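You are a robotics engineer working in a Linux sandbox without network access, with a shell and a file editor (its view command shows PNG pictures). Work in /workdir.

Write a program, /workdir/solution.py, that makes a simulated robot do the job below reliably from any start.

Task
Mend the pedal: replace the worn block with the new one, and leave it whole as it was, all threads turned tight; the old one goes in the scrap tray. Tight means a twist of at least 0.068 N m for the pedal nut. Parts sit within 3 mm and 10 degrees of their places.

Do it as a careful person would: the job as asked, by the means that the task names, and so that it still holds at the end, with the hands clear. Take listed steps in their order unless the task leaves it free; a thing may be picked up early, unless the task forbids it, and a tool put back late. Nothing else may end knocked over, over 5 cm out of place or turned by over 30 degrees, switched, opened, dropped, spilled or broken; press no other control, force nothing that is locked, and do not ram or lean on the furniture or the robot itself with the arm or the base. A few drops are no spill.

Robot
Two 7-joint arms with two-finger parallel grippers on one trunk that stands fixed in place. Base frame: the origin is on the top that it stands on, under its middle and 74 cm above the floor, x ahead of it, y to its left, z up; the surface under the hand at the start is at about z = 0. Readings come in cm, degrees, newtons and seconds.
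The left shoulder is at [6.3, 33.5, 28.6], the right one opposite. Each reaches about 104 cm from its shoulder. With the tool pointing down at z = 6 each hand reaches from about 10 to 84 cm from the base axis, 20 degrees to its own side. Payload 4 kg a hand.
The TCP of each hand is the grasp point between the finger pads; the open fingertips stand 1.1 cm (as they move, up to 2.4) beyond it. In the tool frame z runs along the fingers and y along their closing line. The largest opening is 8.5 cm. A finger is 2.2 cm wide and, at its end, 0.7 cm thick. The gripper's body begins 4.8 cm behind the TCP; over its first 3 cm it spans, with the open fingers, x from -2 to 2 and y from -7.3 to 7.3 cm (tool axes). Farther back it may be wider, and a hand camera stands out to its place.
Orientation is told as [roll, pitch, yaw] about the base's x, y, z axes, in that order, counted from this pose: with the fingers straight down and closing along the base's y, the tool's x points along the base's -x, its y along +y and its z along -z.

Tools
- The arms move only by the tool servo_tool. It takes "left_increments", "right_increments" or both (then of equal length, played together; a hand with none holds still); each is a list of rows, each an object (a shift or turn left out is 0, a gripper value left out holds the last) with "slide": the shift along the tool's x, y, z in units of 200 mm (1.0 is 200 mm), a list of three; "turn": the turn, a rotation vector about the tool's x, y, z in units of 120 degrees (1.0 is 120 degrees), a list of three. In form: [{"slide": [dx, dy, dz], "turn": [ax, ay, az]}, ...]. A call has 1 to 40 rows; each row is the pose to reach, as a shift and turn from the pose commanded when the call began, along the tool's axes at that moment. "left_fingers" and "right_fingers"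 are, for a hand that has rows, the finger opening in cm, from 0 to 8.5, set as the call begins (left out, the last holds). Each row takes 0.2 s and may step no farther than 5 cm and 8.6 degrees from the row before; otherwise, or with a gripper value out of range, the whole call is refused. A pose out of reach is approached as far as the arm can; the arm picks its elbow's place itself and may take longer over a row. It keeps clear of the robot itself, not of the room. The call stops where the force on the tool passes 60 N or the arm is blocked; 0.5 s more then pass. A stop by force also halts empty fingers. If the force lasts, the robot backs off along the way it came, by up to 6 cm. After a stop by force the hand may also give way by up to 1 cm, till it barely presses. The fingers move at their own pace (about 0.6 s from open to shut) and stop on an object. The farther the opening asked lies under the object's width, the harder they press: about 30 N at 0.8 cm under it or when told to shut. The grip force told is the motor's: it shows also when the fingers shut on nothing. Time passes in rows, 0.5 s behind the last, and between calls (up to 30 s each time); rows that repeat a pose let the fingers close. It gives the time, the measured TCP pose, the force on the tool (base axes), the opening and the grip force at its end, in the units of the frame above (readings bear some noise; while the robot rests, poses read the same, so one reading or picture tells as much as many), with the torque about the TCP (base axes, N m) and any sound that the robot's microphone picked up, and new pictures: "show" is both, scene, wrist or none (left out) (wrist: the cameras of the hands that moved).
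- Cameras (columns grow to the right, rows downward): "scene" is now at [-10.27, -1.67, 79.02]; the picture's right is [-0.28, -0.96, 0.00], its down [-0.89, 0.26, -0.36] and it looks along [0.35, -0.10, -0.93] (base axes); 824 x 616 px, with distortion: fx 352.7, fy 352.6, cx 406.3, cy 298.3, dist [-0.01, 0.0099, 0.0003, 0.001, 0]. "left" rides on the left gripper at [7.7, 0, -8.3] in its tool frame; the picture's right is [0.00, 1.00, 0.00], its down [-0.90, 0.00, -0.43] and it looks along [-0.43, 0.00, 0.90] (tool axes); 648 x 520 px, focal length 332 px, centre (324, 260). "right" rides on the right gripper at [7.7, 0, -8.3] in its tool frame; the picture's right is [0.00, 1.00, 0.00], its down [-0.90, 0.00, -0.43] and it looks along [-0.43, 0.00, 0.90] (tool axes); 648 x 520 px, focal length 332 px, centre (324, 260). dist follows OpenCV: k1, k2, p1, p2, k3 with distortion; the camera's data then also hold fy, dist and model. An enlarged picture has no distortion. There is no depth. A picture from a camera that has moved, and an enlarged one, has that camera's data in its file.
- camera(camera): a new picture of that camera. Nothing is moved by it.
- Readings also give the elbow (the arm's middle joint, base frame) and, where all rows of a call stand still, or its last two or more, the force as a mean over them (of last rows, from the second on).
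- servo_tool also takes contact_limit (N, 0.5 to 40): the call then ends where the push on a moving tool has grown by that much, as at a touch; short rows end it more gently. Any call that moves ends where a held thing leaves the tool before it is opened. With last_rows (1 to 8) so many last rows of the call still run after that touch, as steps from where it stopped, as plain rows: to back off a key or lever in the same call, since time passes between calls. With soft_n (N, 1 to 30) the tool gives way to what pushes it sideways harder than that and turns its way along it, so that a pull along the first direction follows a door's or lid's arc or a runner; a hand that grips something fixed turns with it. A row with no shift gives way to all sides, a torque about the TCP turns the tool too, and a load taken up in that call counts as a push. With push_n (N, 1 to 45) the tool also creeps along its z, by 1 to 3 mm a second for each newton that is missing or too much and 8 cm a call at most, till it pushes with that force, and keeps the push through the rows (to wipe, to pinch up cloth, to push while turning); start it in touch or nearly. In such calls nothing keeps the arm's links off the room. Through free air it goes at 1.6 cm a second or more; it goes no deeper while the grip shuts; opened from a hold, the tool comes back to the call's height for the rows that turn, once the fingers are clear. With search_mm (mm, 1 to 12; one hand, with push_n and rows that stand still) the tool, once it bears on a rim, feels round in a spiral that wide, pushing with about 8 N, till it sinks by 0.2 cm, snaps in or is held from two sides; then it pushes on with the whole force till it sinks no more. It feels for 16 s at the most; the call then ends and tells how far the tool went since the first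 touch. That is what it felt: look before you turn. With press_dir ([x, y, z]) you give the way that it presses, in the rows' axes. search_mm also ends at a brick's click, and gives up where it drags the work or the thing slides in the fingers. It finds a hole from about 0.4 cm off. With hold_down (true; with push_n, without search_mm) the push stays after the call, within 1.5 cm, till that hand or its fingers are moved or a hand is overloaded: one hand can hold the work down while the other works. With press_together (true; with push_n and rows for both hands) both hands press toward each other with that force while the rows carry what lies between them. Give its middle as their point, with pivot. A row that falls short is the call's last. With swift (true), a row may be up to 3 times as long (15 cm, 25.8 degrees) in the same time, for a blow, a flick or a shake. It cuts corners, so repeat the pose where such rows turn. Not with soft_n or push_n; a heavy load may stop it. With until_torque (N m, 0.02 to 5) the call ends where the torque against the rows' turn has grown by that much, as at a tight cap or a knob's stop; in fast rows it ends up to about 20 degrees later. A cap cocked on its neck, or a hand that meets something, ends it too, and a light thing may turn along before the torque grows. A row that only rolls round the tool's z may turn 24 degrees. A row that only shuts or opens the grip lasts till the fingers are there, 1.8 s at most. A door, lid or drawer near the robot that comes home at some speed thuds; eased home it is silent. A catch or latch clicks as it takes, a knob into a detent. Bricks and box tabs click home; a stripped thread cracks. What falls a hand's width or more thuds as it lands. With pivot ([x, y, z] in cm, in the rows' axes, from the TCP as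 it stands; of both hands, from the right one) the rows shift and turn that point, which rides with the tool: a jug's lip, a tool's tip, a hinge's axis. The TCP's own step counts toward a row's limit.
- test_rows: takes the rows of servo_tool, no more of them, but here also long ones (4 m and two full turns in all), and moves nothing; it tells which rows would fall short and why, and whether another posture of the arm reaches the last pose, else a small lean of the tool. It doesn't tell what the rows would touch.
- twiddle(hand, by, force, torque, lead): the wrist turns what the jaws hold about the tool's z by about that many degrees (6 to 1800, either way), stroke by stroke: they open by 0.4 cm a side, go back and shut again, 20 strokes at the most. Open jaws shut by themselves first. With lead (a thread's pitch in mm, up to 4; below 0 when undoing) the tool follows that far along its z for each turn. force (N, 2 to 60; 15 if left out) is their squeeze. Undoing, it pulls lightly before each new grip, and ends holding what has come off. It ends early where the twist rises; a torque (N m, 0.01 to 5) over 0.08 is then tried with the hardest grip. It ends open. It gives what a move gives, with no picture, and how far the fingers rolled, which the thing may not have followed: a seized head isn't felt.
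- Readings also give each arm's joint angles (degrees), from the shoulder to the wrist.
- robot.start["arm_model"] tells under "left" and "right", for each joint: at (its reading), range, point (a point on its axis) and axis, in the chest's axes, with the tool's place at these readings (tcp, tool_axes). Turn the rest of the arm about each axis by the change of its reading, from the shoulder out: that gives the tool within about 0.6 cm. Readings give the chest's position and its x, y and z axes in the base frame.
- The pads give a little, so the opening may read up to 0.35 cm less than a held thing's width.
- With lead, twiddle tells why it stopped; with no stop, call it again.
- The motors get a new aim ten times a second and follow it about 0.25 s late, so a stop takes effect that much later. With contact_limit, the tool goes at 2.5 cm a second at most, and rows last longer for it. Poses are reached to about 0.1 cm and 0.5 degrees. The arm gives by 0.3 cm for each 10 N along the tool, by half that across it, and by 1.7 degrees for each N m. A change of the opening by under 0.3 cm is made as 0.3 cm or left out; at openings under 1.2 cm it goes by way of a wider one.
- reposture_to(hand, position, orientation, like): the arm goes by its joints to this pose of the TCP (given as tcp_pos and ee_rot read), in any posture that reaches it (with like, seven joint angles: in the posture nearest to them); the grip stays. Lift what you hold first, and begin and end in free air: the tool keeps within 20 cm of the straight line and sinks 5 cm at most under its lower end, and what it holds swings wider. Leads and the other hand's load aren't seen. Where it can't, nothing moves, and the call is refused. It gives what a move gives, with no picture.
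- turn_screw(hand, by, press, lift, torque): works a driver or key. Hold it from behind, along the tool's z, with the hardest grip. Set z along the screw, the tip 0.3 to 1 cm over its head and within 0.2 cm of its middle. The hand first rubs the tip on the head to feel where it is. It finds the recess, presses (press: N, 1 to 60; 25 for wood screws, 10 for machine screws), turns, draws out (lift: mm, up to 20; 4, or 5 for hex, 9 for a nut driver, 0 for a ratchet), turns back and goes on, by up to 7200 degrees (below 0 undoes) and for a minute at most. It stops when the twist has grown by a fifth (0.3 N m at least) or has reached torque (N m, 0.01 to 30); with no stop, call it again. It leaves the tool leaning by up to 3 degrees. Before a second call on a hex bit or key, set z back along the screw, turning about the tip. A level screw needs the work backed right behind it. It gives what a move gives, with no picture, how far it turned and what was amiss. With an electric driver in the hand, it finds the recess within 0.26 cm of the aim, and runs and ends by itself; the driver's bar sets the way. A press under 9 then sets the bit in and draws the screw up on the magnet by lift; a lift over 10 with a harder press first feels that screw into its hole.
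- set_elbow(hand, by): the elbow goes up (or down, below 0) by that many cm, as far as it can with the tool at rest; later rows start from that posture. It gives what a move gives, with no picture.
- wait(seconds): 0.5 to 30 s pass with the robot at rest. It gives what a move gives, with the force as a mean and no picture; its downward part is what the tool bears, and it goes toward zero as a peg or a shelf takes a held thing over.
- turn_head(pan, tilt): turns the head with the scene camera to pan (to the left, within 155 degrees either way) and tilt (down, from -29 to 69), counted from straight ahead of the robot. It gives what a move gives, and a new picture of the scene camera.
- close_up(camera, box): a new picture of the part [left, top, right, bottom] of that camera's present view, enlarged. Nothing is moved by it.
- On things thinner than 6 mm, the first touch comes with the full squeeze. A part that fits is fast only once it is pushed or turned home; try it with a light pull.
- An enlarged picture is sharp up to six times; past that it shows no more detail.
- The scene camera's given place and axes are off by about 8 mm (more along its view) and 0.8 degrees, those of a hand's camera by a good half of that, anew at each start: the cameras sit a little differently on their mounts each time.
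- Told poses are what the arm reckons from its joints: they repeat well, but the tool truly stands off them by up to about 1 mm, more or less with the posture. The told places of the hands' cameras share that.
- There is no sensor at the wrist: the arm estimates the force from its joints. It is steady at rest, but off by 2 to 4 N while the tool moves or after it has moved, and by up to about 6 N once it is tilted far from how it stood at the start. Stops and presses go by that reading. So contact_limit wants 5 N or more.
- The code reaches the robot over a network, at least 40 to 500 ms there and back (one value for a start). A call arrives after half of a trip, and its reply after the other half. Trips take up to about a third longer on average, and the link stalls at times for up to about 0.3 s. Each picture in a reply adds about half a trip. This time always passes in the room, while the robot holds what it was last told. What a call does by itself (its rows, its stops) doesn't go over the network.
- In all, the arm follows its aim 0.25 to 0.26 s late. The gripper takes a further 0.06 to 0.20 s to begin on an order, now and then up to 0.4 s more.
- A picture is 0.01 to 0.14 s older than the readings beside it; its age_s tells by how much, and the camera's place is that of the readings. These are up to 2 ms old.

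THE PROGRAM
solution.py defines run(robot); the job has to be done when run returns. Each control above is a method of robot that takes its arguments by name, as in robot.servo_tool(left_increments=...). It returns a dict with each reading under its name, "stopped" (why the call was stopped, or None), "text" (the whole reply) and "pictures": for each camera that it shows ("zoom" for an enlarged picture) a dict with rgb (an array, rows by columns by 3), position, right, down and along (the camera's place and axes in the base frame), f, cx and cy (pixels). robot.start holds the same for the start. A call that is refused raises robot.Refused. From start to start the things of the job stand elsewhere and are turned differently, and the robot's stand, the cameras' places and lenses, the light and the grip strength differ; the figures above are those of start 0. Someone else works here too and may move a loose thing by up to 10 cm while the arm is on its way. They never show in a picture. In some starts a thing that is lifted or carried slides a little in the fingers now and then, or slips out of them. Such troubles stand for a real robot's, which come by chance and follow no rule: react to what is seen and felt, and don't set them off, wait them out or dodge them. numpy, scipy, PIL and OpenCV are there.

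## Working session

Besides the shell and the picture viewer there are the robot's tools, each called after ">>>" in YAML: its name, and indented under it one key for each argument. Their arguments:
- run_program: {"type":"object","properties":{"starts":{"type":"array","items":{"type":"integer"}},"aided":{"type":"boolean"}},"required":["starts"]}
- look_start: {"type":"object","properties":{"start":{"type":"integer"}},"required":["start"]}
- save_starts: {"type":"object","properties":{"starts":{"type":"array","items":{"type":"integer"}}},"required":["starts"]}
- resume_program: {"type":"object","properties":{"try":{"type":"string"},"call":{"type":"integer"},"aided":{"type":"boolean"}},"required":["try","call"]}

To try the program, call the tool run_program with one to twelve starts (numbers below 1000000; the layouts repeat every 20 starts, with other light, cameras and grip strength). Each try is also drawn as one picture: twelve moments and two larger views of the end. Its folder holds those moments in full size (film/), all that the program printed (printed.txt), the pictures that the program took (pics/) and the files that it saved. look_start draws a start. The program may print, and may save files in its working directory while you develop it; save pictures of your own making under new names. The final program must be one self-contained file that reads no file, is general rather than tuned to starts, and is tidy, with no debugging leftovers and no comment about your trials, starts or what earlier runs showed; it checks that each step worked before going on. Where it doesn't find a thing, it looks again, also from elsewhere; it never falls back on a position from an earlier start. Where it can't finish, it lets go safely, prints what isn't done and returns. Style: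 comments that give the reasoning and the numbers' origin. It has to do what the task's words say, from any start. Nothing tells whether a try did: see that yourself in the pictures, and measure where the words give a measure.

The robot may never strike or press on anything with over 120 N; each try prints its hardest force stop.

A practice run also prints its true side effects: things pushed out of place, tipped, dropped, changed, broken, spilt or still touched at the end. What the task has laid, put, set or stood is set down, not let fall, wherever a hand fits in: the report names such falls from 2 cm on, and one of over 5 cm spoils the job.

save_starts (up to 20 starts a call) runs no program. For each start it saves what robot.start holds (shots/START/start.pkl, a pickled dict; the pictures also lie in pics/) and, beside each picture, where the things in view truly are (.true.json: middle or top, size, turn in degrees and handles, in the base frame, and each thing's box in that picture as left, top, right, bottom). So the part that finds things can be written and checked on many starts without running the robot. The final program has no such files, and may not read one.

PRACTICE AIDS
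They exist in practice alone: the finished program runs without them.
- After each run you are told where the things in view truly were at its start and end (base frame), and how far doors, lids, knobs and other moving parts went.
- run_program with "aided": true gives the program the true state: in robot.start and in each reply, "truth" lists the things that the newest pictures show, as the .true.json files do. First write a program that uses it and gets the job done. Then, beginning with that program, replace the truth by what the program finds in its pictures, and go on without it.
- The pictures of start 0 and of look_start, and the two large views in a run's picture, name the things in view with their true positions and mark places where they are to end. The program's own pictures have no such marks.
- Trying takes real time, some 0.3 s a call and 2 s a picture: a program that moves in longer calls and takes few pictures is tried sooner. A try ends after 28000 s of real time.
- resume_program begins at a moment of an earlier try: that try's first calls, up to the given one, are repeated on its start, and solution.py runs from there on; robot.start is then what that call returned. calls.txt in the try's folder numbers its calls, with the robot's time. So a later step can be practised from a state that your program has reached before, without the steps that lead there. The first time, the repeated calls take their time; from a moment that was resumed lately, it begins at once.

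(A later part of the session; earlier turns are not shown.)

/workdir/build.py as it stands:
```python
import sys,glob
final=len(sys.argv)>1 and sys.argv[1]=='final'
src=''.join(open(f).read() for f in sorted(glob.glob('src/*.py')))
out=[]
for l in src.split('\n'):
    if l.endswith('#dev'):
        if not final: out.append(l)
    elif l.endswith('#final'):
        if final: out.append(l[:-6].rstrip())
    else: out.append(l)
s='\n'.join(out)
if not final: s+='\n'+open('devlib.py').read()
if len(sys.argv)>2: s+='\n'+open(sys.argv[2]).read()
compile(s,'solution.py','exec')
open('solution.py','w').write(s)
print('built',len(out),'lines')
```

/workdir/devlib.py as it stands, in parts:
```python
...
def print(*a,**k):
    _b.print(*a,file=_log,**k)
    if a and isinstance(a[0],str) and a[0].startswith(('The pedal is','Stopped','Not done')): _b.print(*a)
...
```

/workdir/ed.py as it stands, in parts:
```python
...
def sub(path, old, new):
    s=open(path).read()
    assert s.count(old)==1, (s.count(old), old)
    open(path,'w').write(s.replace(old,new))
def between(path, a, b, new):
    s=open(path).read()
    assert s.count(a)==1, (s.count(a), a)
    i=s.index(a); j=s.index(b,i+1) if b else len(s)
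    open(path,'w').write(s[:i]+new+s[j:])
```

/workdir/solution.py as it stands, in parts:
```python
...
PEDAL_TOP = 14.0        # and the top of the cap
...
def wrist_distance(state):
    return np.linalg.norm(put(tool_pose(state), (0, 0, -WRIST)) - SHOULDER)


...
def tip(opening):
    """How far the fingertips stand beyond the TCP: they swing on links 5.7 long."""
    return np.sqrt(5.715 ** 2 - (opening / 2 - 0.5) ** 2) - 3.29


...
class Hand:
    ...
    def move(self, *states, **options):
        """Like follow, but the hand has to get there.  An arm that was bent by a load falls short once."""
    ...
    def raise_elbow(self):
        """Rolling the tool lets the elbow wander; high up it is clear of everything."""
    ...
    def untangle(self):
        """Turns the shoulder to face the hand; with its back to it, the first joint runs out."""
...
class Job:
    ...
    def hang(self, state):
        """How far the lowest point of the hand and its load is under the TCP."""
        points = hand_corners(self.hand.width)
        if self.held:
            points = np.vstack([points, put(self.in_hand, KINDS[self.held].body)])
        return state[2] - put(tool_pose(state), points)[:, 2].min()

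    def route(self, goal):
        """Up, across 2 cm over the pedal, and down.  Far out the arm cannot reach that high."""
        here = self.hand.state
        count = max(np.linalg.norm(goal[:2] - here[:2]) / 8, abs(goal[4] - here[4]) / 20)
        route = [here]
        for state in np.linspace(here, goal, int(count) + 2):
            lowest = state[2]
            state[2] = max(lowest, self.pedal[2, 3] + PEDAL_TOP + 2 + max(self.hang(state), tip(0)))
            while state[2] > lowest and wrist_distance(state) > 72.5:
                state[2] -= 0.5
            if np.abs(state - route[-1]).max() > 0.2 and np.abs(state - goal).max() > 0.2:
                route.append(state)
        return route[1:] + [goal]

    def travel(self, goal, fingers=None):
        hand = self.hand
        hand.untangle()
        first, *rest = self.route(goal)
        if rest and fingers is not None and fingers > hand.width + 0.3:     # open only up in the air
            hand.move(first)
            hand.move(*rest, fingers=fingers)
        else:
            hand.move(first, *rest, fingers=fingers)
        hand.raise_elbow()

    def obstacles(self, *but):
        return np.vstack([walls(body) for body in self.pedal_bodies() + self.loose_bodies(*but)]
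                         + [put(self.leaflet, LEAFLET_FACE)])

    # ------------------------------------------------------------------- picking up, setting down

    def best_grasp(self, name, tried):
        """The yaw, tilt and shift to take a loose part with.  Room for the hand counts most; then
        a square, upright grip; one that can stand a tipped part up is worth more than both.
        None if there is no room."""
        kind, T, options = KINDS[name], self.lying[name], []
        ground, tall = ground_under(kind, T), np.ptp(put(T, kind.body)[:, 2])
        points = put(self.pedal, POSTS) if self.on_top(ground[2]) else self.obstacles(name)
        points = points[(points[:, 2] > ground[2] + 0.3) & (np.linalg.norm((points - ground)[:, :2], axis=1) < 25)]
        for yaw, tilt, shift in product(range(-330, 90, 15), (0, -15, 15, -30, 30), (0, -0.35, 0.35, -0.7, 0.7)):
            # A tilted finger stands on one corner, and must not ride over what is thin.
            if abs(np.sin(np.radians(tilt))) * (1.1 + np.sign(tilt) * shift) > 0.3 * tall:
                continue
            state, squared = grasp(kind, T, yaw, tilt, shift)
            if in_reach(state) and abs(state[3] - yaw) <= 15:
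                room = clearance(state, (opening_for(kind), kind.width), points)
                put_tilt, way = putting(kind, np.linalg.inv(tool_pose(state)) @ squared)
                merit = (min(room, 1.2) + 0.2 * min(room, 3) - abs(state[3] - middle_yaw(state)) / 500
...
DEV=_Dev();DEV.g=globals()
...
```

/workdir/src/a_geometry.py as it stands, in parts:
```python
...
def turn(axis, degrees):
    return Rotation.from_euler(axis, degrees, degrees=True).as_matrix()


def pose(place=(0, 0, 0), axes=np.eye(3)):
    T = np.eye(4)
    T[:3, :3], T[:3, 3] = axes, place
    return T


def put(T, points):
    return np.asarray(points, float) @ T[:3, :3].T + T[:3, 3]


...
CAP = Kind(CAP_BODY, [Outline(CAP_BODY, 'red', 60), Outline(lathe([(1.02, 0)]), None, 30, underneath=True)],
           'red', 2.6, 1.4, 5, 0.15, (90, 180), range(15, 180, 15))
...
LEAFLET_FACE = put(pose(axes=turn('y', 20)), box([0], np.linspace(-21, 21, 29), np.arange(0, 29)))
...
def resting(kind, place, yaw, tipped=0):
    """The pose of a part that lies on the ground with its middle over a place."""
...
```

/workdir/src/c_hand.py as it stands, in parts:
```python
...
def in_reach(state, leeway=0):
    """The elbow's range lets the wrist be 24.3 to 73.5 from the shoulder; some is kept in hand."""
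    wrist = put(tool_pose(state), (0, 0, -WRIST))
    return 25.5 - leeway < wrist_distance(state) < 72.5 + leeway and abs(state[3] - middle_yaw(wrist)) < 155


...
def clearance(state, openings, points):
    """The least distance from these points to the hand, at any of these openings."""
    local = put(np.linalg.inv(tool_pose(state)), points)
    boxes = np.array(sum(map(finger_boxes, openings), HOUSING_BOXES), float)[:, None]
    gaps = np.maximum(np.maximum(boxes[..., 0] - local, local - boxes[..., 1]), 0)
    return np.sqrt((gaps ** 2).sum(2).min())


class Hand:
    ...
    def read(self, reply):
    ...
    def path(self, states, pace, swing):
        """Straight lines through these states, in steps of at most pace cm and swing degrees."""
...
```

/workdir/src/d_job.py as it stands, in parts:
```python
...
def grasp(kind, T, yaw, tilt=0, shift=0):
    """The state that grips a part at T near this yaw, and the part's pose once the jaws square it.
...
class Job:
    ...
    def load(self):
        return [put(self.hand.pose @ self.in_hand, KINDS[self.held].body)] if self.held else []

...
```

```bash
cd /workdir && cat devlib.py && python3 build.py && cat runs/031_start5/log.txt | grep -v 'fit#' | grep -v 'truth' | cut -c1-220 | tail -80
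```

```text
import numpy as np, cv2, pickle
class _Dev:
    def __init__(s): s.n=0; s.job=None; s.save=True; s.truth={}; s.quiet=False
    def name(s,kind):
        for k,v in s.g.items():
            if v is kind: return k
        return 'kind'
    def overlay(s,view,kind,T):
        put=s.g['put']
        im=view.rgb.astype(np.uint8).copy()
        im[view.hidden>0.5]=(im[view.hidden>0.5]*0.75+[0,0,50]).astype(np.uint8)
        for o in kind.outlines:
            cv2.polylines(im,[cv2.convexHull((view.project(put(T,o.points))*16).astype(np.int32))],True,(0,255,0),1,cv2.LINE_AA,4)
        e=view.edges(kind,T,3);e=e[e[:,6]>0]
        px=view.project(put(T,e[:,:3]))-view.misses(e,T)[:,None]*e[:,3:5]
        for g in px: cv2.circle(im,tuple((g*16).astype(int)),18,(255,0,255),-1,cv2.LINE_AA,4)
        return im
    def fit(s,views,kind,r):
        if s.quiet: return
        s.n+=1;T=r.pose
        tilt=np.degrees(np.arccos(np.clip(T[2,2],-1,1)))
        print('      fit#%d %s q %.2f seen %.2f at %s yaw %.1f tilt %.1f'%(s.n,s.name(kind),r.quality,r.seen,np.round(T[:3,3],2),np.degrees(np.arctan2(T[1,0],T[0,0])),tilt))
        if s.save:
            cv2.imwrite('f%03d_%s.jpg'%(s.n,s.name(kind)),s.overlay(views[-1],kind,T)[...,::-1],[1,80])
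    def reply(s,rep):
        for t in rep.get('truth') or []:
            if t['name'] in('ped scrap',):continue
            s.truth.setdefault(t['name'],{})
        s.last=rep.get('truth') or getattr(s,'last',[])
    def tr(s,*names):
        return ' | '.join('%s %s y%d t%d'%(t['name'],t['centre'],t['yaw'],t['tilt']) for t in getattr(s,'last',[]) if 'centre' in t and any(n in t['name'] for n in names))
    def say(s,tag,*names):
        h=s.job.hand;r=h.reply
        print('[%6.1f] %s: p %s yaw %.1f tilt %.1f w %.2f F %s el %s  %s'%(r['clock'],tag,np.round(h.place,2),h.yaw,h.tilt,h.width,np.round(h.force,1),r['right_elbow'],s.tr(*names)))
DEV=_Dev();DEV.g=globals()
def _got(s,rep): s.reply(rep); return rep
def _keep(s,pic):
    s.k=getattr(s,'k',0)+1;j=s.job
    pickle.dump(dict(pic={k:v for k,v in pic.items() if k!='rgb'},jpg=cv2.imencode('.png',pic['rgb'])[1],tool=j.hand.pose,w=j.hand.width,mount=j.mount.copy(),cast=j.cast,pedal=j.pedal.copy(),held=j.held,in_hand=j.in_hand,lying=dict(j.lying),truth=getattr(s,'last',[]),fit=s.n+1),open('k%03d_f%03d.pkl'%(s.k,s.n+1),'wb'))
def _rel(s,tool,T):
    L=np.linalg.inv(tool)@T;R=L[:3,:3]@np.diag([-1,1,-1.])
    return '%s rot %s'%(np.round(L[:3,3],2),np.round(Rotation.from_matrix(R).as_euler('ZYX',degrees=True)[::-1],1))
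def _bare(s,view,pixels,marks):
    im=s.g['sample'](view.rgb,pixels).astype(np.uint8);im2=im.copy();im2[marks]=im2[marks]//2+np.uint8([100,0,100])
    s.b=getattr(s,'b',0)+1;cv2.imwrite('bare%d.png'%s.b,cv2.resize(np.vstack([im,im2])[...,::-1],None,fx=2,fy=2))
def _fail(s):
    import traceback;print(traceback.format_exc()[-900:])
    s.reply(s.job.robot.camera(camera='scene'));print(s.tr(''))
_Dev.got=_got;_Dev.keep=_keep;_Dev.rel=_rel;_Dev.bare=_bare;_Dev.fail=_fail

def _reply(s,rep):
    new=rep.get('truth') or []
    if not new: return
    s.last=new;j=s.job
    seen=s.__dict__.setdefault('seen',{});cnt={}
    for t in new:
        if 'centre' not in t: continue
        c=np.array(t['centre']);n=t['name']
        if n=='pedal nut' or (j and j.held and j.held.split()[-1] in n and n!='rubber block'): seen.pop(n,None);continue
        if n in seen and np.linalg.norm(seen[n]-c)>1.0 and 'clock' in rep: print('   MOVED %s %s -> %s y%d t%d at %.1f tcp %s'%(n,seen[n],c,t['yaw'],t['tilt'],rep['clock'],rep.get('right_tcp_pos')))
        seen[n]=c
    if j and j.held and 'right_tcp_pos' in rep:
        key={'cap':'pedal cap'}.get(j.held,'pedal nut' if 'nut' in j.held else j.held)
        c=[t for t in new if t['name']==key]
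        if c:
            t=min(c,key=lambda t:np.linalg.norm(np.array(t['centre'])-j.hand.place))
            L=s.g['put'](np.linalg.inv(j.hand.pose),t['centre'])
            if getattr(s,'grip',(None,))[0]==j.held and (np.linalg.norm(L-s.grip[1])>0.3 or abs(t['tilt']-s.grip[2])>2.5 and abs(j.hand.tilt)<2):
                print('   SLID %s %s t%d -> %s t%d at %.1f (held %.1f s)'%(j.held,np.round(s.grip[1],2),s.grip[2],np.round(L,2),t['tilt'],rep['clock'],rep['clock']-s.t0))
            if getattr(s,'grip',(None,))[0]!=j.held: s.t0=rep['clock']
            s.grip=(j.held,L,t['tilt'])
    elif j and not j.held: s.grip=(None,)
_Dev.reply=_reply
def _fail(s):
    import traceback;print(traceback.format_exc()[-500:])
    s.job.robot.wait(seconds=2);s.reply(s.job.robot.camera(camera='scene'));print(s.tr('block','plate','nut','cap'))
    s.end()
_Dev.fail=_fail

def _end(s): print(' '*3000+'.')
def _held_truth(s):
    j=s.job;key={'cap':'pedal cap'}.get(j.held,'pedal nut' if 'nut' in j.held else j.held)
    c=[t for t in getattr(s,'last',[]) if t['name']==key]
    if not c: return ''
    t=min(c,key=lambda t:np.linalg.norm(np.array(t['centre'])-j.hand.place))
    L=s.g['put'](np.linalg.inv(j.hand.pose),t['centre']);L[2]+=s.g['KINDS'][j.held].height/2
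    return '%s foot~%s t%d (hand tilt %.0f)'%(key,np.round(L,2),t['tilt'],j.hand.tilt)
_Dev.end=_end;_Dev.held_truth=_held_truth;_Dev.before=lambda s,hand,rows,options:None

def _trouble(s):
    import traceback;t=traceback.format_exc().split('\n');print('   TROUBLE',' <- '.join(l.split(' in ')[-1] for l in t[::-1] if l.strip().startswith('File')),t[-2])
_Dev.trouble=_trouble
import builtins as _b
_log=open('log.txt','w',buffering=1)
def print(*a,**k):
    _b.print(*a,file=_log,**k)
    if a and isinstance(a[0],str) and a[0].startswith(('The pedal is','Stopped','Not done')): _b.print(*a)
_Dev.end=lambda s:None
built 1601 lines
   unreachable [  33.9   25.1    2.7 -240.     0. ]  row 3, 4, 5, 6, 7, 8 (row 3: joint 1 at its end (1 is at the shoulder); short by 0.5 cm and 2.0 degrees; another posture 
   spot for end plate [  32.   -21.     1.8 -120.     0. ] need 2
   unreachable [  20.2   15.5    3.1 -210.    59. ]  row 5, 6, 7 (row 5: the arm would meet the robot's body; short by 3.8 cm and 15.0 degrees; no clear posture reaches the l
   unreachable [  22.2   18.5    3.1 -210.    59. ]  row 4, 5, 6, 7 (row 4: joint 1 at its end (1 is at the shoulder); short by 6.0 cm and 22.0 degrees; no clear posture reac
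   unreachable [  22.2   21.5    3.1 -210.    59. ]  row 4, 5, 6, 7, 8 (row 4: joint 1 at its end (1 is at the shoulder); short by 3.0 cm and 10.0 degrees; no clear posture r
   unreachable [  20.1   17.     3.1 -180.    59. ]  row 5, 6 (row 5: the arm would meet the robot's body; short by 1.4 cm and 4.0 degrees; another posture of the arm reaches
   unreachable [  23.1   19.     3.1 -180.    59. ]  row 4, 5, 6, 7 (row 4: joint 1 at its end (1 is at the shoulder); short by 4.1 cm and 11.0 degrees; another posture of th
   unreachable [  20.2   17.6    3.1 -150.    59. ]  row 4, 5, 6, 7 (row 4: joint 1 at its end (1 is at the shoulder); short by 1.2 cm and 3.0 degrees; no clear posture reach
   unreachable [  22.2   20.6    3.1 -150.    59. ]  row 4, 5, 6, 7 (row 4: joint 1 at its end (1 is at the shoulder); short by 2.3 cm and 5.0 degrees; another posture of the
   unreachable [  20.1   20.     3.1 -180.    59. ]  row 4, 5, 6, 7 (row 4: joint 1 at its end (1 is at the shoulder); short by 4.9 cm and 13.0 degrees; another posture of th
   unreachable [  23.1   22.     3.1 -180.    59. ]  row 4, 5, 6, 7, 8 (row 4: joint 1 at its end (1 is at the shoulder); short by 1.5 cm and 4.0 degrees; another posture of 
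   unreachable [  33.2   19.5    3.1 -210.    59. ]  row 4, 5, 6, 7 (row 4: joint 1 at its end (1 is at the shoulder); short by 5.4 cm and 19.0 degrees; no clear posture reac
   unreachable [  22.2   23.6    3.1 -150.    59. ]  row 5, 6, 7, 8 (row 5: joint 1 at its end (1 is at the shoulder); short by 6.5 cm and 13.0 degrees; another posture of th
   unreachable [  20.1   23.     3.1 -180.    59. ]  row 4, 5, 6, 7, 8 (row 4: joint 1 at its end (1 is at the shoulder); short by 1.9 cm and 5.0 degrees; another posture of 
   unreachable [  22.5   25.3    3.1 -120.    59. ]  row 5, 6, 7, 8 (row 5: joint 1 at its end (1 is at the shoulder); short by 4.3 cm and 7.0 degrees; another posture of the
   unreachable [  22.    26.     3.1 -180.    59. ]  row 4, 5, 6, 7, 8 (row 4: joint 1 at its end (1 is at the shoulder); short by 3.1 cm and 7.0 degrees; no clear posture re
   unreachable [ 27.3  34.3   2.2 -60.   59. ]  row 5, 6, 7, 8, 9 (row 5: joint 1 at its end (1 is at the shoulder); short by 0.6 cm and 1.0 degrees; another posture of 
   unreachable [  32.2   24.6    3.1 -150.    59. ]  row 5, 6, 7, 8 (row 5: joint 1 at its end (1 is at the shoulder); short by 5.2 cm and 10.0 degrees; another posture of th
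   unreachable [  25.5   25.3    3.1 -120.    59. ]  row 5, 6, 7, 8 (row 5: joint 1 at its end (1 is at the shoulder); short by 3.3 cm and 5.0 degrees; another posture of the
   unreachable [  32.    25.1    3.1 -180.    59. ]  row 4, 5, 6, 7, 8 (row 4: joint 1 at its end (1 is at the shoulder); short by 1.2 cm and 3.0 degrees; no clear posture re
   unreachable [  22.2   26.6    3.1 -150.    59. ]  row 4, 5, 6, 7, 8 (row 4: joint 1 at its end (1 is at the shoulder); short by 0.7 cm and 1.0 degrees; another posture of 
   spot for cap [ 25.4 -20.7   2.2 -60.   59. ] need 2
[ 373.4] untangled [24.8, -4.2, -6.7, 89.8, -0.5, 94.5, 59.1]: p [ 29.7  -17.93  42.01] yaw -89.4 tilt -0.1 w 2.52 F [-1.9  1.3  1.5] el [3.42, -34.8, 70.5]  
[ 385.2] set down cap: p [ 25.45 -20.71   2.18] yaw -59.9 tilt 59.2 w 2.52 F [ 0.8  0.6 -0.4] el [35.39, -57.49, 46.09]  
   grasp cap [ 25.2 -19.6   2.7 -89.5 -15. ] 0 merit 1.2
[ 403.6] touched ground, error 0.02: p [ 25.23 -19.7    2.44] yaw -90.8 tilt -15.0 w 4.25 F [-2.  -0.4  2.2] el [28.98, -21.69, 61.9]  
[ 404.9] closed on cap: p [ 25.17 -19.67   2.57] yaw -90.8 tilt -14.9 w 2.59 F [-2.4 -0.3  5.2] el [28.81, -21.7, 62.1]  
   spot for end plate [  22.9   21.     2.7 -120.     0. ] need 2
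   spot for cap [  34.    20.1    3.8 -180.     0. ] need 2
[ 422.1] set down cap: p [34.08 20.06  3.76] yaw -179.8 tilt 0.0 w 2.59 F [-1.  1.  2.] el [27.13, -5.2, 51.98]  
   grasp cap [  33.9   20.1    3.4 -119.9    0. ] 0 merit 1.8
[ 438.4] touched ground, error 0.04: p [33.95 20.04  3.12] yaw -118.7 tilt -0.2 w 4.14 F [-1.   0.1  1.3] el [30.31, -6.5, 50.38]  
[ 439.8] closed on cap: p [33.98 20.06  3.26] yaw -118.7 tilt 0.0 w 2.55 F [-0.8 -0.4  3.1] el [30.3, -6.48, 50.51]  
[ 441.8] REGAINED cap pedal cap foot~[-0.08 -0.02  2.41] t0 (hand tilt -0): p [33.96 20.06  5.61] yaw -118.7 tilt -0.1 w 2.55 F [ 0.7 -0.2  1.2] el [29.89, -7.2, 51.71]  
   spot for end plate [  22.9   21.     2.7 -120.     0. ] need 2
   spot for cap [ 33.9  26.1   3.3 -30.    0. ] need 2
   HEARD ['heard: thud']
INJECT 2 cap share 1.00 from [ 34.5  26.   18.  -30.    0. ] -> pedal cap [34.5, 26.0, 1.6] y128 t0 | pedal [28.5  8. ]
   grasp cap [  34.5   26.     3.4 -122.3    0. ] 0 merit 1.8
[ 469.3] touched ground, error 0.05: p [34.48 25.96  3.09] yaw -120.5 tilt 0.0 w 4.29 F [-1.  -0.4  2.6] el [28.5, -2.31, 46.51]  
[ 471.4] closed on cap: p [34.5  26.02  3.29] yaw -120.1 tilt 0.2 w 2.59 F [-1.5  0.1  4.8] el [28.51, -2.38, 46.6]  
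[ 473.3] REGAINED cap pedal cap foot~[0.04 0.03 2.41] t0 (hand tilt -0): p [34.45 25.99  5.61] yaw -120.1 tilt -0.2 w 2.59 F [-3.1 -1.3  0.4] el [28.09, -2.61, 47.49]  
   spot for end plate [  22.9   21.     2.7 -120.     0. ] need 2
   spot for cap [ 33.9  26.1   3.3 -30.    0. ] need 2
   HEARD ['heard: thud']
INJECT 3 cap share 0.70 from [ 31.8  20.6  18.8 -48.    0. ] -> pedal cap [32.0, 21.1, 1.6] y-160 t0 | pedal [28.5  8. ]
   grasp cap [  32.    21.1    3.4 -118.1    0. ] 0 merit 1.8
[ 498.3] touched ground, error 0.60: p [31.84 21.08  3.68] yaw -119.1 tilt 0.1 w 4.25 F [-2.9 -0.4  2.2] el [27.59, -5.19, 51.6]  
[ 499.6] closed on cap: p [32.   21.13  3.92] yaw -119.2 tilt 0.1 w 2.59 F [-1.  -0.8  5.2] el [27.5, -5.1, 51.61]  
   spot for end plate [  22.9   21.     2.7 -120.     0. ] need 2
   spot for cap [ 33.8  26.1   3.9 -30.    0. ] need 2
[ 516.2] set down cap: p [33.86 26.09  3.92] yaw -29.8 tilt -0.2 w 2.55 F [-0.8 -0.5  1.6] el [30.61, -3.41, 45.5]  
   grasp cap [  33.8   26.     3.4 -118.     0. ] 0 merit 1.8
[ 534.0] touched ground, error 0.05: p [33.84 25.99  3.1 ] yaw -118.4 tilt 0.3 w 4.25 F [-0.6  0.   2. ] el [27.7, -2.08, 47.2]  
[ 535.8] closed on cap: p [33.87 26.05  3.26] yaw -118.5 tilt 0.2 w 2.59 F [ 0.2 -0.4  3.6] el [27.58, -2.0, 47.1]  
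[ 537.8] REGAINED cap pedal cap foot~[-0.11  0.05  2.39] t0 (hand tilt 0): p [33.8  26.02  5.59] yaw -118.5 tilt 0.2 w 2.59 F [-0.6 -1.   0.2] el [27.2, -2.48, 48.31]  
   spot for end plate [  22.9   21.     2.7 -120.     0. ] need 2
   spot for cap [  28.    27.1    3.3 -120.     0. ] need 2
INJECT 4 cap share 0.15 from [ 28.7  10.   18.8 -94.5   0. ] -> pedal cap [42.5, 1.7, 0.7] y50 t180 | pedal [28.5  8. ]
   TROUBLE make_room <- pick_up <- regain <- persist <run_path>.Failed: there is no room to grasp the cap
   TROUBLE make_room <- pick_up <- regain <- persist <run_path>.Failed: there is no room to grasp the cap
   TROUBLE make_room <- pick_up <- regain <- persist <run_path>.Failed: there is no room to grasp the cap
   TROUBLE make_room <- pick_up <- regain <- persist <- run <run_path>.Failed: there is no room to grasp the cap
Stopped there is no room to grasp the cap
st(regain, name)
    ~~~~~~~~~~~^^^^^^^^^^^^^^
  File "solution.py", line 1510, in persist
    if step(name):
       ~~~~^^^^^^
  File "solution.py", line 1707, in regain
    if not job.held: job.pick_up(name)
                     ~~~~~~~~~~~^^^^^^
  File "solution.py", line 1196, in pick_up
    self.make_room(name)
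    ~~~~~~~~~~~~~~^^^^^^
  File "solution.py", line 1206, in make_room
    raise Failed(f'there is no room to grasp the {name}')
<run_path>.Failed: there is no room to grasp the cap

rubber block [28.5, 11.3, 9.4] y-90 t0 | new block [21.0, 1.6, 4.7] y-93 t0 | end plate [28.5, 8.0, 13.3] y-90 t0 | pedal nut [28.5, 11.3, 14.0] y-90 t0 | pedal nut [28.5, 4.7, 14.0] y-90 t0 | pedal cap [42.5, 1.7, 0.7] 
```

```bash
cd /workdir && grep -n 'LEAFLET' runs/031_start5/log.txt; awk '/INJECT 4/,0' runs/031_start5/log.txt | cut -c1-200 | head -60; python3 -c "
import json,glob
for f in glob.glob('shots/5/pics/*scene*.true.json')+glob.glob('shots/5/*.true.json'):
    print(f); 
    for t in json.load(open(f)): print(t)
    break
"
```

```text
26:      fit#22 LEAFLET q 0.46 seen 1.00 at [43.74  5.56 -0.  ] yaw 3.3 tilt 0.0
INJECT 4 cap share 0.15 from [ 28.7  10.   18.8 -94.5   0. ] -> pedal cap [42.5, 1.7, 0.7] y50 t180 | pedal [28.5  8. ]
      fit#169 CAP q 0.85 seen 0.67 at [42.64  1.68  0.  ] yaw 7.7 tilt 0.6
      fit#170 CAP q 0.24 seen 1.00 at [41.94  1.85  1.29] yaw -13.4 tilt 93.8
      fit#171 CAP q 0.82 seen 1.00 at [42.45  1.75  1.41] yaw 176.3 tilt 176.8
      truth pedal cap [42.5, 1.7, 0.7] y50 t180
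   TROUBLE make_room <- pick_up <- regain <- persist <run_path>.Failed: there is no room to grasp the cap
   TROUBLE make_room <- pick_up <- regain <- persist <run_path>.Failed: there is no room to grasp the cap
   TROUBLE make_room <- pick_up <- regain <- persist <run_path>.Failed: there is no room to grasp the cap
   TROUBLE make_room <- pick_up <- regain <- persist <- run <run_path>.Failed: there is no room to grasp the cap
Stopped there is no room to grasp the cap
st(regain, name)
    ~~~~~~~~~~~^^^^^^^^^^^^^^
  File "solution.py", line 1510, in persist
    if step(name):
       ~~~~^^^^^^
  File "solution.py", line 1707, in regain
    if not job.held: job.pick_up(name)
                     ~~~~~~~~~~~^^^^^^
  File "solution.py", line 1196, in pick_up
    self.make_room(name)
    ~~~~~~~~~~~~~~^^^^^^
  File "solution.py", line 1206, in make_room
    raise Failed(f'there is no room to grasp the {name}')
<run_path>.Failed: there is no room to grasp the cap

rubber block [28.5, 11.3, 9.4] y-90 t0 | new block [21.0, 1.6, 4.7] y-93 t0 | end plate [28.5, 8.0, 13.3] y-90 t0 | pedal nut [28.5, 11.3, 14.0] y-90 t0 | pedal nut [28.5, 4.7, 14.0] y-90 t0 | pedal c
shots/5/pics/000_scene.true.json
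time_s
things
```

```bash
cd /workdir && cat off.py && cat > /tmp/t.py <<'E'
import sys; sys.path.insert(0,'/workdir')
exec(open('/workdir/solution.py').read().split('import numpy as np, cv2, pickle')[0].replace('DEV.','#DEV.') if False else ''.join(open(f).read() for f in ['/workdir/src/a_geometry.py','/workdir/src/b_vision.py','/workdir/src/c_hand.py','/workdir/src/d_job.py']))
leaf=pose((43.74,5.56,0),turn('z',3.3))
T=resting(CAP,(42.64,1.68,0),7.7,0)
pts=put(leaf,LEAFLET_FACE); pts=pts[pts[:,2]>0.3]
for yaw in (-15,0,15):
  for tilt in (0,-15,15,-30,30):
    for shift in (0,-0.7,0.7):
        state,sq=grasp(CAP,T,yaw,tilt,shift)
        print(yaw,tilt,shift,state.round(1),in_reach(state),round(clearance(state,(4.2,2.6),pts),2))
E
python3 /tmp/t.py
```

```text
import pickle,sys,glob,json,time
exec(''.join(open(f).read() for f in ('src/a_geometry.py','src/b_vision.py','src/c_hand.py','src/d_job.py','devlib.py')).replace("DEV.reply(reply)","pass").split('import builtins as _b')[0])
DEV.save=False;DEV.quiet=True
np.set_printoptions(precision=2,suppress=True,linewidth=200)
def load(f):
    d=pickle.load(open(f,'rb'));pic=dict(d['pic'],rgb=cv2.imdecode(d['jpg'],1))
    v=View(pic,d['mount'],d['cast'])
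    v.hidden=v.cover([put(d['tool'],box(*r)) for r in finger_boxes(d['w'])])
    d['T']={t['name']:t for t in d['truth'] if 'centre' in t}
    return v,d
def show(v,kind,T,f='v/o.png'): cv2.imwrite(f,DEV.overlay(v,kind,T)[...,::-1])
-15 0 0 [ 42.6   1.7   2.5 -17.3   0. ] True 0.0
-15 0 -0.7 [ 42.    1.9   2.5 -17.3   0. ] True 0.1
-15 0 0.7 [ 43.3   1.5   2.5 -17.3   0. ] True 0.0
-15 -15 0 [ 42.1   1.9   2.7 -17.3 -15. ] True 0.0
-15 -15 -0.7 [ 41.4   2.1   2.7 -17.3 -15. ] True 0.41
-15 -15 0.7 [ 42.7   1.7   2.7 -17.3 -15. ] True 0.0
-15 15 0 [ 43.2   1.5   2.7 -17.3  15. ] True 0.0
-15 15 -0.7 [ 42.6   1.7   2.7 -17.3  15. ] True 0.0
-15 15 0.7 [ 43.9   1.3   2.7 -17.3  15. ] True 0.0
-15 -30 0 [ 41.5   2.    2.8 -17.3 -30. ] True 0.17
-15 -30 -0.7 [ 40.9   2.2   2.8 -17.3 -30. ] True 0.51
-15 -30 0.7 [ 42.1   1.9   2.8 -17.3 -30. ] True 0.0
-15 30 0 [ 43.8   1.3   2.8 -17.3  30. ] True 0.0
-15 30 -0.7 [ 43.2   1.5   2.8 -17.3  30. ] True 0.0
-15 30 0.7 [ 44.3   1.1   2.8 -17.3  30. ] True 0.0
0 0 0 [42.6  1.7  2.5 -2.3  0. ] True 0.0
0 0 -0.7 [41.9  1.7  2.5 -2.3  0. ] True 0.08
0 0 0.7 [43.3  1.7  2.5 -2.3  0. ] True 0.0
0 -15 0 [ 42.    1.7   2.7  -2.3 -15. ] True 0.41
0 -15 -0.7 [ 41.4   1.7   2.7  -2.3 -15. ] True 1.05
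0 -15 0.7 [ 42.7   1.7   2.7  -2.3 -15. ] True 0.0
0 15 0 [43.3  1.7  2.7 -2.3 15. ] True 0.0
0 15 -0.7 [42.6  1.7  2.7 -2.3 15. ] True 0.0
0 15 0.7 [43.9  1.6  2.7 -2.3 15. ] True 0.0
0 -30 0 [ 41.5   1.7   2.8  -2.3 -30. ] True 0.57
0 -30 -0.7 [ 40.9   1.8   2.8  -2.3 -30. ] True 1.13
0 -30 0.7 [ 42.1   1.7   2.8  -2.3 -30. ] True 0.2
0 30 0 [43.8  1.6  2.8 -2.3 30. ] True 0.0
0 30 -0.7 [43.2  1.7  2.8 -2.3 30. ] True 0.0
0 30 0.7 [44.4  1.6  2.8 -2.3 30. ] True 0.0
15 0 0 [42.6  1.7  2.5 12.7  0. ] True 0.0
15 0 -0.7 [42.   1.5  2.5 12.7  0. ] True 0.0
15 0 0.7 [43.3  1.8  2.5 12.7  0. ] True 0.0
15 -15 0 [ 42.    1.5   2.7  12.7 -15. ] True 0.27
15 -15 -0.7 [ 41.4   1.4   2.7  12.7 -15. ] True 0.81
15 -15 0.7 [ 42.7   1.7   2.7  12.7 -15. ] True 0.0
15 15 0 [43.2  1.8  2.7 12.7 15. ] True 0.0
15 15 -0.7 [42.6  1.7  2.7 12.7 15. ] True 0.0
15 15 0.7 [43.9  2.   2.7 12.7 15. ] True 0.0
15 -30 0 [ 41.5   1.4   2.8  12.7 -30. ] True 0.45
15 -30 -0.7 [ 40.9   1.3   2.8  12.7 -30. ] True 0.99
15 -30 0.7 [ 42.1   1.6   2.8  12.7 -30. ] True 0.13
15 30 0 [43.8  1.9  2.8 12.7 30. ] False 0.0
15 30 -0.7 [43.2  1.8  2.8 12.7 30. ] False 0.0
15 30 0.7 [44.4  2.1  2.8 12.7 30. ] False 0.0
```

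```bash
cd /workdir && cp -r src src_v4 && cat ed.py && python3 - <<'E'
from ed import *
between(D,'    def route(self, goal):','    def obstacles(self, *but):','''    def route(self, goal):
        """Up, across 2 cm over the pedal, and down.  Far out the arm cannot reach that high.
        The hand crosses with its fingers straight down: tilted, it would swing the wrist wide."""
        here = self.hand.state
        across = np.linspace(here, goal, int(np.linalg.norm(goal[:2] - here[:2]) / 8) + 2)
        if np.linalg.norm(goal[:2] - here[:2]) > 5 or abs(goal[3] - here[3]) > 20:
            across[:, 4] = 0
        route = [here]
        for state in np.vstack([here, across, goal]):
            lowest = state[2]
            state[2] = max(lowest, self.pedal[2, 3] + PEDAL_TOP + 2 + max(self.hang(state), tip(0)))
            while state[2] > lowest and wrist_distance(state) > 72.5:
                state[2] -= 0.5
            if np.abs(state - route[-1]).max() > 1 and np.abs(state - goal).max() > 1:
                route.append(state)
        return route[1:] + [goal]

    def travel(self, goal, fingers=None):
        hand = self.hand
        if abs(hand.tilt) < 5:
            hand.untangle()
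        first, *rest = self.route(goal)
        if rest and fingers is not None and fingers > hand.width + 0.3:     # open only up in the air
            hand.move(first)
            hand.move(*rest, fingers=fingers)
        else:
            hand.move(first, *rest, fingers=fingers)
        hand.raise_elbow()

''')
sub(D,"product(range(-330, 90, 15), (0, -15, 15, -30, 30), (0, -0.35, 0.35, -0.7, 0.7))","product(range(-330, 90, 15), np.linspace(-30, 30, 9), np.linspace(-0.7, 0.7, 5))")
E
python3 build.py && sed -n '/def route/,/def obstacles/p' solution.py
```

```text
A,B,C,D='src/a_geometry.py','src/b_vision.py','src/c_hand.py','src/d_job.py'
def sub(path, old, new):
    s=open(path).read()
    assert s.count(old)==1, (s.count(old), old)
    open(path,'w').write(s.replace(old,new))
def between(path, a, b, new):
    s=open(path).read()
    assert s.count(a)==1, (s.count(a), a)
    i=s.index(a); j=s.index(b,i+1) if b else len(s)
    open(path,'w').write(s[:i]+new+s[j:])
built 1605 lines
    def route(self, goal):
        """Up, across 2 cm over the pedal, and down.  Far out the arm cannot reach that high.
        The hand crosses with its fingers straight down: tilted, it would swing the wrist wide."""
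        here = self.hand.state
        across = np.linspace(here, goal, int(np.linalg.norm(goal[:2] - here[:2]) / 8) + 2)
        if np.linalg.norm(goal[:2] - here[:2]) > 5 or abs(goal[3] - here[3]) > 20:
            across[:, 4] = 0
        route = [here]
        for state in np.vstack([here, across, goal]):
            lowest = state[2]
            state[2] = max(lowest, self.pedal[2, 3] + PEDAL_TOP + 2 + max(self.hang(state), tip(0)))
            while state[2] > lowest and wrist_distance(state) > 72.5:
                state[2] -= 0.5
            if np.abs(state - route[-1]).max() > 1 and np.abs(state - goal).max() > 1:
                route.append(state)
        return route[1:] + [goal]

    def travel(self, goal, fingers=None):
        hand = self.hand
        if abs(hand.tilt) < 5:
            hand.untangle()
        first, *rest = self.route(goal)
        if rest and fingers is not None and fingers > hand.width + 0.3:     # open only up in the air
            hand.move(first)
            hand.move(*rest, fingers=fingers)
        else:
            hand.move(first, *rest, fingers=fingers)
        hand.raise_elbow()

    def obstacles(self, *but):
```

```bash
cd /workdir && python3 - <<'E'
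from ed import *
sub(D,"np.abs(state - route[-1]).max() > 1 and np.abs(state - goal).max() > 1","min(np.abs(state - other).max() for other in (route[-1], goal)) > 0.6")
E
python3 build.py
```

```text
built 1605 lines
```

>>> run_program:
  starts: [0,1,2,3,4,5,9,14]
  aided: true

```text
start 0: the program ran to its end; ended at 917 s after 438 calls; force stops 0; side effects: none; picture: runs/032_start0/film.png
truly, at the start (base frame, cm): rubber block middle [23.5, 11.3, 9.4], turned -90.0 degrees; new block middle [31.2, 9.4, 4.7], turned -78.0 degrees; end plate middle [23.5, 8.0, 13.3], turned -90.0 degrees; pedal nut middle [23.5, 11.3, 14.0], turned -90.0 degrees; pedal nut middle [23.5, 4.7, 14.0], turned -90.0 degrees; pedal cap middle [23.5, 8.0, 14.2], turned -90.0 degrees; worn block middle [23.5, 4.7, 9.4], turned -90.0 degrees; ped scrap top [23.0, -8.5, 1.3], turned -90.0 degrees; pedal leaflet middle [51.1, 2.3, 13.3], turned -91.0 degrees; scrap tray middle [23.0, -8.5, 2.3], turned -90.0 degrees; pedal body middle [23.5, 8.0, 7.5], turned -90.0 degrees
truly, at the end (base frame, cm): rubber block middle [23.5, 11.4, 9.4], turned -90.0 degrees; new block middle [23.5, 4.8, 9.4], turned 0.0 degrees; end plate middle [23.6, 8.0, 13.3], turned -90.0 degrees; pedal nut middle [23.5, 11.3, 14.0], turned -103.0 degrees; pedal nut middle [23.5, 4.7, 14.0], turned -2.0 degrees; pedal cap middle [23.5, 8.0, 14.2], turned -150.0 degrees; worn block middle [23.1, -8.6, 5.1], turned -91.0 degrees; ped scrap top [23.0, -8.5, 1.3], turned -90.0 degrees; pedal body middle [23.5, 8.0, 7.5], turned -90.0 degrees; pedal board middle [23.0, 8.0, 0.8], turned -90.0 degrees; scrap tray middle [23.0, -8.5, 2.3], turned -90.0 degrees; pedal leaflet middle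 [51.1, 2.3, 13.3], turned -91.0 degrees
Stopped: the second nut is not seen on its seat.
Not done: the last check.

start 1: the program ran to its end; ended at 968 s after 446 calls; force stops 0; side effects: none; picture: runs/032_start1/film.png
truly, at the start (base frame, cm): rubber block middle [23.5, 16.3, 9.4], turned -90.0 degrees; new block middle [23.5, 21.4, 4.7], turned 31.0 degrees; end plate middle [23.5, 13.0, 13.3], turned -90.0 degrees; pedal nut middle [23.5, 16.3, 14.0], turned -90.0 degrees; pedal nut middle [23.5, 9.7, 14.0], turned -90.0 degrees; pedal cap middle [23.5, 13.0, 14.2], turned -90.0 degrees; worn block middle [23.5, 9.7, 9.4], turned -90.0 degrees; ped scrap top [23.0, -3.5, 1.3], turned -90.0 degrees; pedal leaflet middle [48.8, 11.6, 13.3], turned -98.0 degrees; scrap tray middle [23.0, -3.5, 2.3], turned -90.0 degrees; pedal body middle [23.5, 13.0, 7.5], turned -90.0 degrees; pedal board middle [23.0, 13.0, 0.8], turned -90.0 degrees
truly, at the end (base frame, cm): rubber block middle [23.7, 16.3, 9.4], turned -90.0 degrees; new block middle [23.7, 9.7, 9.4], turned 1.0 degrees; end plate middle [23.7, 13.0, 13.3], turned -90.0 degrees; pedal nut middle [23.7, 16.3, 14.0], turned 11.0 degrees; pedal nut middle [23.7, 9.7, 14.0], turned 27.0 degrees; pedal cap middle [23.7, 13.0, 14.2], turned -91.0 degrees; worn block middle [23.1, -3.4, 5.1], turned -90.0 degrees; ped scrap top [23.1, -3.5, 1.3], turned -90.0 degrees; pedal body middle [23.7, 13.0, 7.5], turned -90.0 degrees; pedal board middle [23.1, 13.0, 0.8], turned -90.0 degrees; scrap tray middle [23.1, -3.5, 2.3], turned -90.0 degrees; pedal leaflet middle [48.8, 11.6, 13.3], turned -98.0 degrees
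Stopped: the second nut is not seen on its seat.
Not done: the last check.

start 2: the program ran to its end; ended at 867 s after 438 calls; force stops 0; side effects: none; picture: runs/032_start2/film.png
truly, at the start (base frame, cm): rubber block middle [28.5, 6.3, 9.4], turned -90.0 degrees; new block middle [35.2, 3.7, 4.7], turned 100.0 degrees; end plate middle [28.5, 3.0, 13.3], turned -90.0 degrees; pedal nut middle [28.5, 6.3, 14.0], turned -90.0 degrees; pedal nut middle [28.5, -0.3, 14.0], turned -90.0 degrees; pedal cap middle [28.5, 3.0, 14.2], turned -90.0 degrees; worn block middle [28.5, -0.3, 9.4], turned -90.0 degrees; ped scrap top [28.0, -13.5, 1.3], turned -90.0 degrees; pedal leaflet middle [53.2, 8.8, 13.3], turned -100.0 degrees; scrap tray middle [28.0, -13.5, 2.3], turned -90.0 degrees; pedal body middle [28.5, 3.0, 7.5], turned -90.0 degrees; pedal board middle [28.0, 3.0, 0.8], turned -90.0 degrees
truly, at the end (base frame, cm): rubber block middle [28.4, 6.3, 9.4], turned -90.0 degrees; new block middle [28.4, -0.3, 9.4], turned 178.0 degrees; end plate middle [28.4, 2.9, 13.3], turned -90.0 degrees; pedal nut middle [28.5, 6.2, 14.0], turned 156.0 degrees; pedal nut middle [28.4, -0.4, 14.0], turned -66.0 degrees; pedal cap middle [28.5, 2.9, 14.2], turned -120.0 degrees; worn block middle [28.0, -13.5, 5.1], turned -179.0 degrees; ped scrap top [28.0, -13.4, 1.3], turned -90.0 degrees; pedal body middle [28.5, 2.9, 7.5], turned -90.0 degrees; pedal board middle [28.0, 3.0, 0.8], turned -90.0 degrees; scrap tray middle [28.0, -13.4, 2.3], turned -90.0 degrees; pedal leaflet middle [53.2, 8.8, 13.3], turned -100.0 degrees
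Stopped: the second nut is not seen on its seat.
Not done: the last check.

start 3: the program ran to its end; ended at 817 s after 429 calls; force stops 0; side effects: none; picture: runs/032_start3/film.png
truly, at the start (base frame, cm): rubber block middle [23.5, 11.3, 9.4], turned -90.0 degrees; new block middle [21.2, 27.8, 4.7], turned -34.0 degrees; end plate middle [23.5, 8.0, 13.3], turned -90.0 degrees; pedal nut middle [23.5, 11.3, 14.0], turned -90.0 degrees; pedal nut middle [23.5, 4.7, 14.0], turned -90.0 degrees; pedal cap middle [23.5, 8.0, 14.2], turned -90.0 degrees; worn block middle [23.5, 4.7, 9.4], turned -90.0 degrees; ped scrap top [23.0, -8.5, 1.3], turned -90.0 degrees; pedal leaflet middle [48.8, 5.2, 13.3], turned -91.0 degrees; scrap tray middle [23.0, -8.5, 2.3], turned -90.0 degrees; pedal body middle [23.5, 8.0, 7.5], turned -90.0 degrees
truly, at the end (base frame, cm): rubber block middle [23.6, 11.3, 9.4], turned -90.0 degrees; new block middle [23.7, 4.7, 9.4], turned 1.0 degrees; end plate middle [23.7, 8.0, 13.3], turned -90.0 degrees; pedal nut middle [23.7, 11.3, 14.0], turned -111.0 degrees; pedal nut middle [23.6, 4.7, 14.0], turned -126.0 degrees; pedal cap middle [23.7, 8.0, 14.2], turned -152.0 degrees; worn block middle [23.1, -8.5, 5.1], turned -90.0 degrees; ped scrap top [23.1, -8.5, 1.3], turned -90.0 degrees; pedal body middle [23.7, 8.0, 7.5], turned -90.0 degrees; pedal board middle [23.1, 8.0, 0.8], turned -90.0 degrees; scrap tray middle [23.1, -8.5, 2.3], turned -90.0 degrees; pedal leaflet middle [48.8, 5.2, 13.3], turned -91.0 degrees
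Stopped: the second nut is not seen on its seat.
Not done: the last check.

start 4: the program ran to its end; ended at 871 s after 439 calls; force stops 0; side effects: none; picture: runs/032_start4/film.png
truly, at the start (base frame, cm): rubber block middle [23.5, 11.3, 9.4], turned -90.0 degrees; new block middle [22.9, 30.8, 4.7], turned 140.0 degrees; end plate middle [23.5, 8.0, 13.3], turned -90.0 degrees; pedal nut middle [23.5, 11.3, 14.0], turned -90.0 degrees; pedal nut middle [23.5, 4.7, 14.0], turned -90.0 degrees; pedal cap middle [23.5, 8.0, 14.2], turned -90.0 degrees; worn block middle [23.5, 4.7, 9.4], turned -90.0 degrees; ped scrap top [23.0, -8.5, 1.3], turned -90.0 degrees; pedal leaflet middle [45.6, 16.1, 13.3], turned -92.0 degrees; scrap tray middle [23.0, -8.5, 2.3], turned -90.0 degrees; pedal body middle [23.5, 8.0, 7.5], turned -90.0 degrees; pedal board middle [23.0, 8.0, 0.8], turned -90.0 degrees
truly, at the end (base frame, cm): rubber block middle [23.5, 11.3, 9.4], turned -90.0 degrees; new block middle [23.5, 4.7, 9.4], turned 180.0 degrees; end plate middle [23.5, 8.0, 13.3], turned -90.0 degrees; pedal nut middle [23.5, 11.3, 14.0], turned -153.0 degrees; pedal nut middle [23.5, 4.7, 14.0], turned 167.0 degrees; pedal cap middle [23.5, 8.0, 14.2], turned -104.0 degrees; worn block middle [23.0, -8.4, 5.1], turned -90.0 degrees; ped scrap top [23.0, -8.5, 1.3], turned -90.0 degrees; pedal leaflet middle [45.6, 16.1, 13.3], turned -92.0 degrees; pedal body middle [23.5, 8.0, 7.5], turned -90.0 degrees; pedal board middle [23.0, 8.0, 0.8], turned -90.0 degrees; scrap tray middle [23.0, -8.5, 2.3], turned -90.0 degrees
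The pedal is mended.

start 5: the program ran to its end; ended at 884 s after 443 calls; force stops 0; side effects: none; picture: runs/032_start5/film.png
truly, at the start (base frame, cm): rubber block middle [28.5, 11.3, 9.4], turned -90.0 degrees; new block middle [34.3, 16.7, 4.7], turned 158.0 degrees; end plate middle [28.5, 8.0, 13.3], turned -90.0 degrees; pedal nut middle [28.5, 11.3, 14.0], turned -90.0 degrees; pedal nut middle [28.5, 4.7, 14.0], turned -90.0 degrees; pedal cap middle [28.5, 8.0, 14.2], turned -90.0 degrees; worn block middle [28.5, 4.7, 9.4], turned -90.0 degrees; ped scrap top [28.0, -8.5, 1.3], turned -90.0 degrees; pedal leaflet middle [53.2, 6.1, 13.3], turned -87.0 degrees; pedal body middle [28.5, 8.0, 7.5], turned -90.0 degrees; scrap tray middle [28.0, -8.5, 2.3], turned -90.0 degrees; pedal board middle [28.0, 8.0, 0.8], turned -90.0 degrees
truly, at the end (base frame, cm): rubber block middle [28.6, 11.5, 9.4], turned -91.0 degrees; new block middle [28.5, 4.9, 9.4], turned 178.0 degrees; end plate middle [28.6, 8.2, 13.3], turned -91.0 degrees; pedal nut middle [28.6, 11.5, 14.0], turned 58.0 degrees; pedal nut middle [28.5, 4.9, 14.0], turned 173.0 degrees; pedal cap middle [28.6, 8.2, 14.2], turned -105.0 degrees; worn block middle [28.0, -8.3, 5.1], turned -90.0 degrees; ped scrap top [28.0, -8.4, 1.3], turned -90.0 degrees; pedal body middle [28.6, 8.2, 7.5], turned -90.0 degrees; pedal board middle [28.0, 8.1, 0.8], turned -90.0 degrees; scrap tray middle [28.0, -8.4, 2.3], turned -90.0 degrees; pedal leaflet middle [53.2, 6.1, 13.3], turned -87.0 degrees
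Stopped: the second nut is not seen on its seat.
Not done: the last check.

start 9: the program ran to its end; ended at 1025 s after 472 calls; force stops 0; side effects: none; picture: runs/032_start9/film.png
truly, at the start (base frame, cm): rubber block middle [28.5, 11.3, 9.4], turned -90.0 degrees; new block middle [34.4, 27.3, 4.7], turned -92.0 degrees; end plate middle [28.5, 8.0, 13.3], turned -90.0 degrees; pedal nut middle [28.5, 11.3, 14.0], turned -90.0 degrees; pedal nut middle [28.5, 4.7, 14.0], turned -90.0 degrees; pedal cap middle [28.5, 8.0, 14.2], turned -90.0 degrees; worn block middle [28.5, 4.7, 9.4], turned -90.0 degrees; ped scrap top [28.0, -8.5, 1.3], turned -90.0 degrees; pedal leaflet middle [54.4, 5.4, 13.3], turned -100.0 degrees; scrap tray middle [28.0, -8.5, 2.3], turned -90.0 degrees; pedal body middle [28.5, 8.0, 7.5], turned -90.0 degrees; pedal board middle [28.0, 8.0, 0.8], turned -90.0 degrees
truly, at the end (base frame, cm): rubber block middle [28.4, 11.3, 9.4], turned -90.0 degrees; new block middle [28.4, 4.7, 9.4], turned -90.0 degrees; end plate middle [28.4, 8.0, 13.3], turned -90.0 degrees; pedal nut middle [28.4, 11.3, 14.0], turned -12.0 degrees; pedal nut middle [28.4, 4.7, 14.0], turned 101.0 degrees; pedal cap middle [28.4, 8.0, 14.2], turned -75.0 degrees; worn block middle [28.0, -8.3, 5.1], turned -90.0 degrees; ped scrap top [28.0, -8.5, 1.3], turned -90.0 degrees; pedal body middle [28.4, 8.0, 7.5], turned -90.0 degrees; pedal leaflet middle [54.4, 5.4, 13.3], turned -100.0 degrees; pedal board middle [28.0, 8.0, 0.8], turned -90.0 degrees; scrap tray middle [28.0, -8.5, 2.3], turned -90.0 degrees
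The pedal is mended.

start 14: the program ran to its end; ended at 1002 s after 447 calls; force stops 0; side effects: none; picture: runs/032_start14/film.png
truly, at the start (base frame, cm): rubber block middle [23.5, 16.3, 9.4], turned -90.0 degrees; new block middle [24.5, 31.4, 4.7], turned 66.0 degrees; end plate middle [23.5, 13.0, 13.3], turned -90.0 degrees; pedal nut middle [23.5, 16.3, 14.0], turned -90.0 degrees; pedal nut middle [23.5, 9.7, 14.0], turned -90.0 degrees; pedal cap middle [23.5, 13.0, 14.2], turned -90.0 degrees; worn block middle [23.5, 9.7, 9.4], turned -90.0 degrees; ped scrap top [23.0, -3.5, 1.3], turned -90.0 degrees; pedal leaflet middle [50.4, 8.5, 13.3], turned -98.0 degrees; scrap tray middle [23.0, -3.5, 2.3], turned -90.0 degrees; pedal body middle [23.5, 13.0, 7.5], turned -90.0 degrees; pedal board middle [23.0, 13.0, 0.8], turned -90.0 degrees
truly, at the end (base frame, cm): rubber block middle [23.5, 16.2, 9.4], turned -90.0 degrees; new block middle [23.5, 9.6, 9.4], turned 91.0 degrees; end plate middle [23.5, 12.8, 13.3], turned -90.0 degrees; pedal nut middle [23.5, 16.1, 14.0], turned 93.0 degrees; pedal nut middle [23.5, 9.5, 14.0], turned 12.0 degrees; pedal cap middle [23.5, 12.8, 14.2], turned -150.0 degrees; worn block middle [23.0, -3.5, 5.1], turned -90.0 degrees; ped scrap top [23.0, -3.6, 1.3], turned -90.0 degrees; pedal body middle [23.5, 12.8, 7.5], turned -90.0 degrees; pedal board middle [23.0, 12.9, 0.8], turned -90.0 degrees; scrap tray middle [23.0, -3.6, 2.3], turned -90.0 degrees; pedal leaflet middle [50.4, 8.5, 13.3], turned -98.0 degrees
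Stopped: the second nut is not seen on its seat.
Not done: the last check.
```

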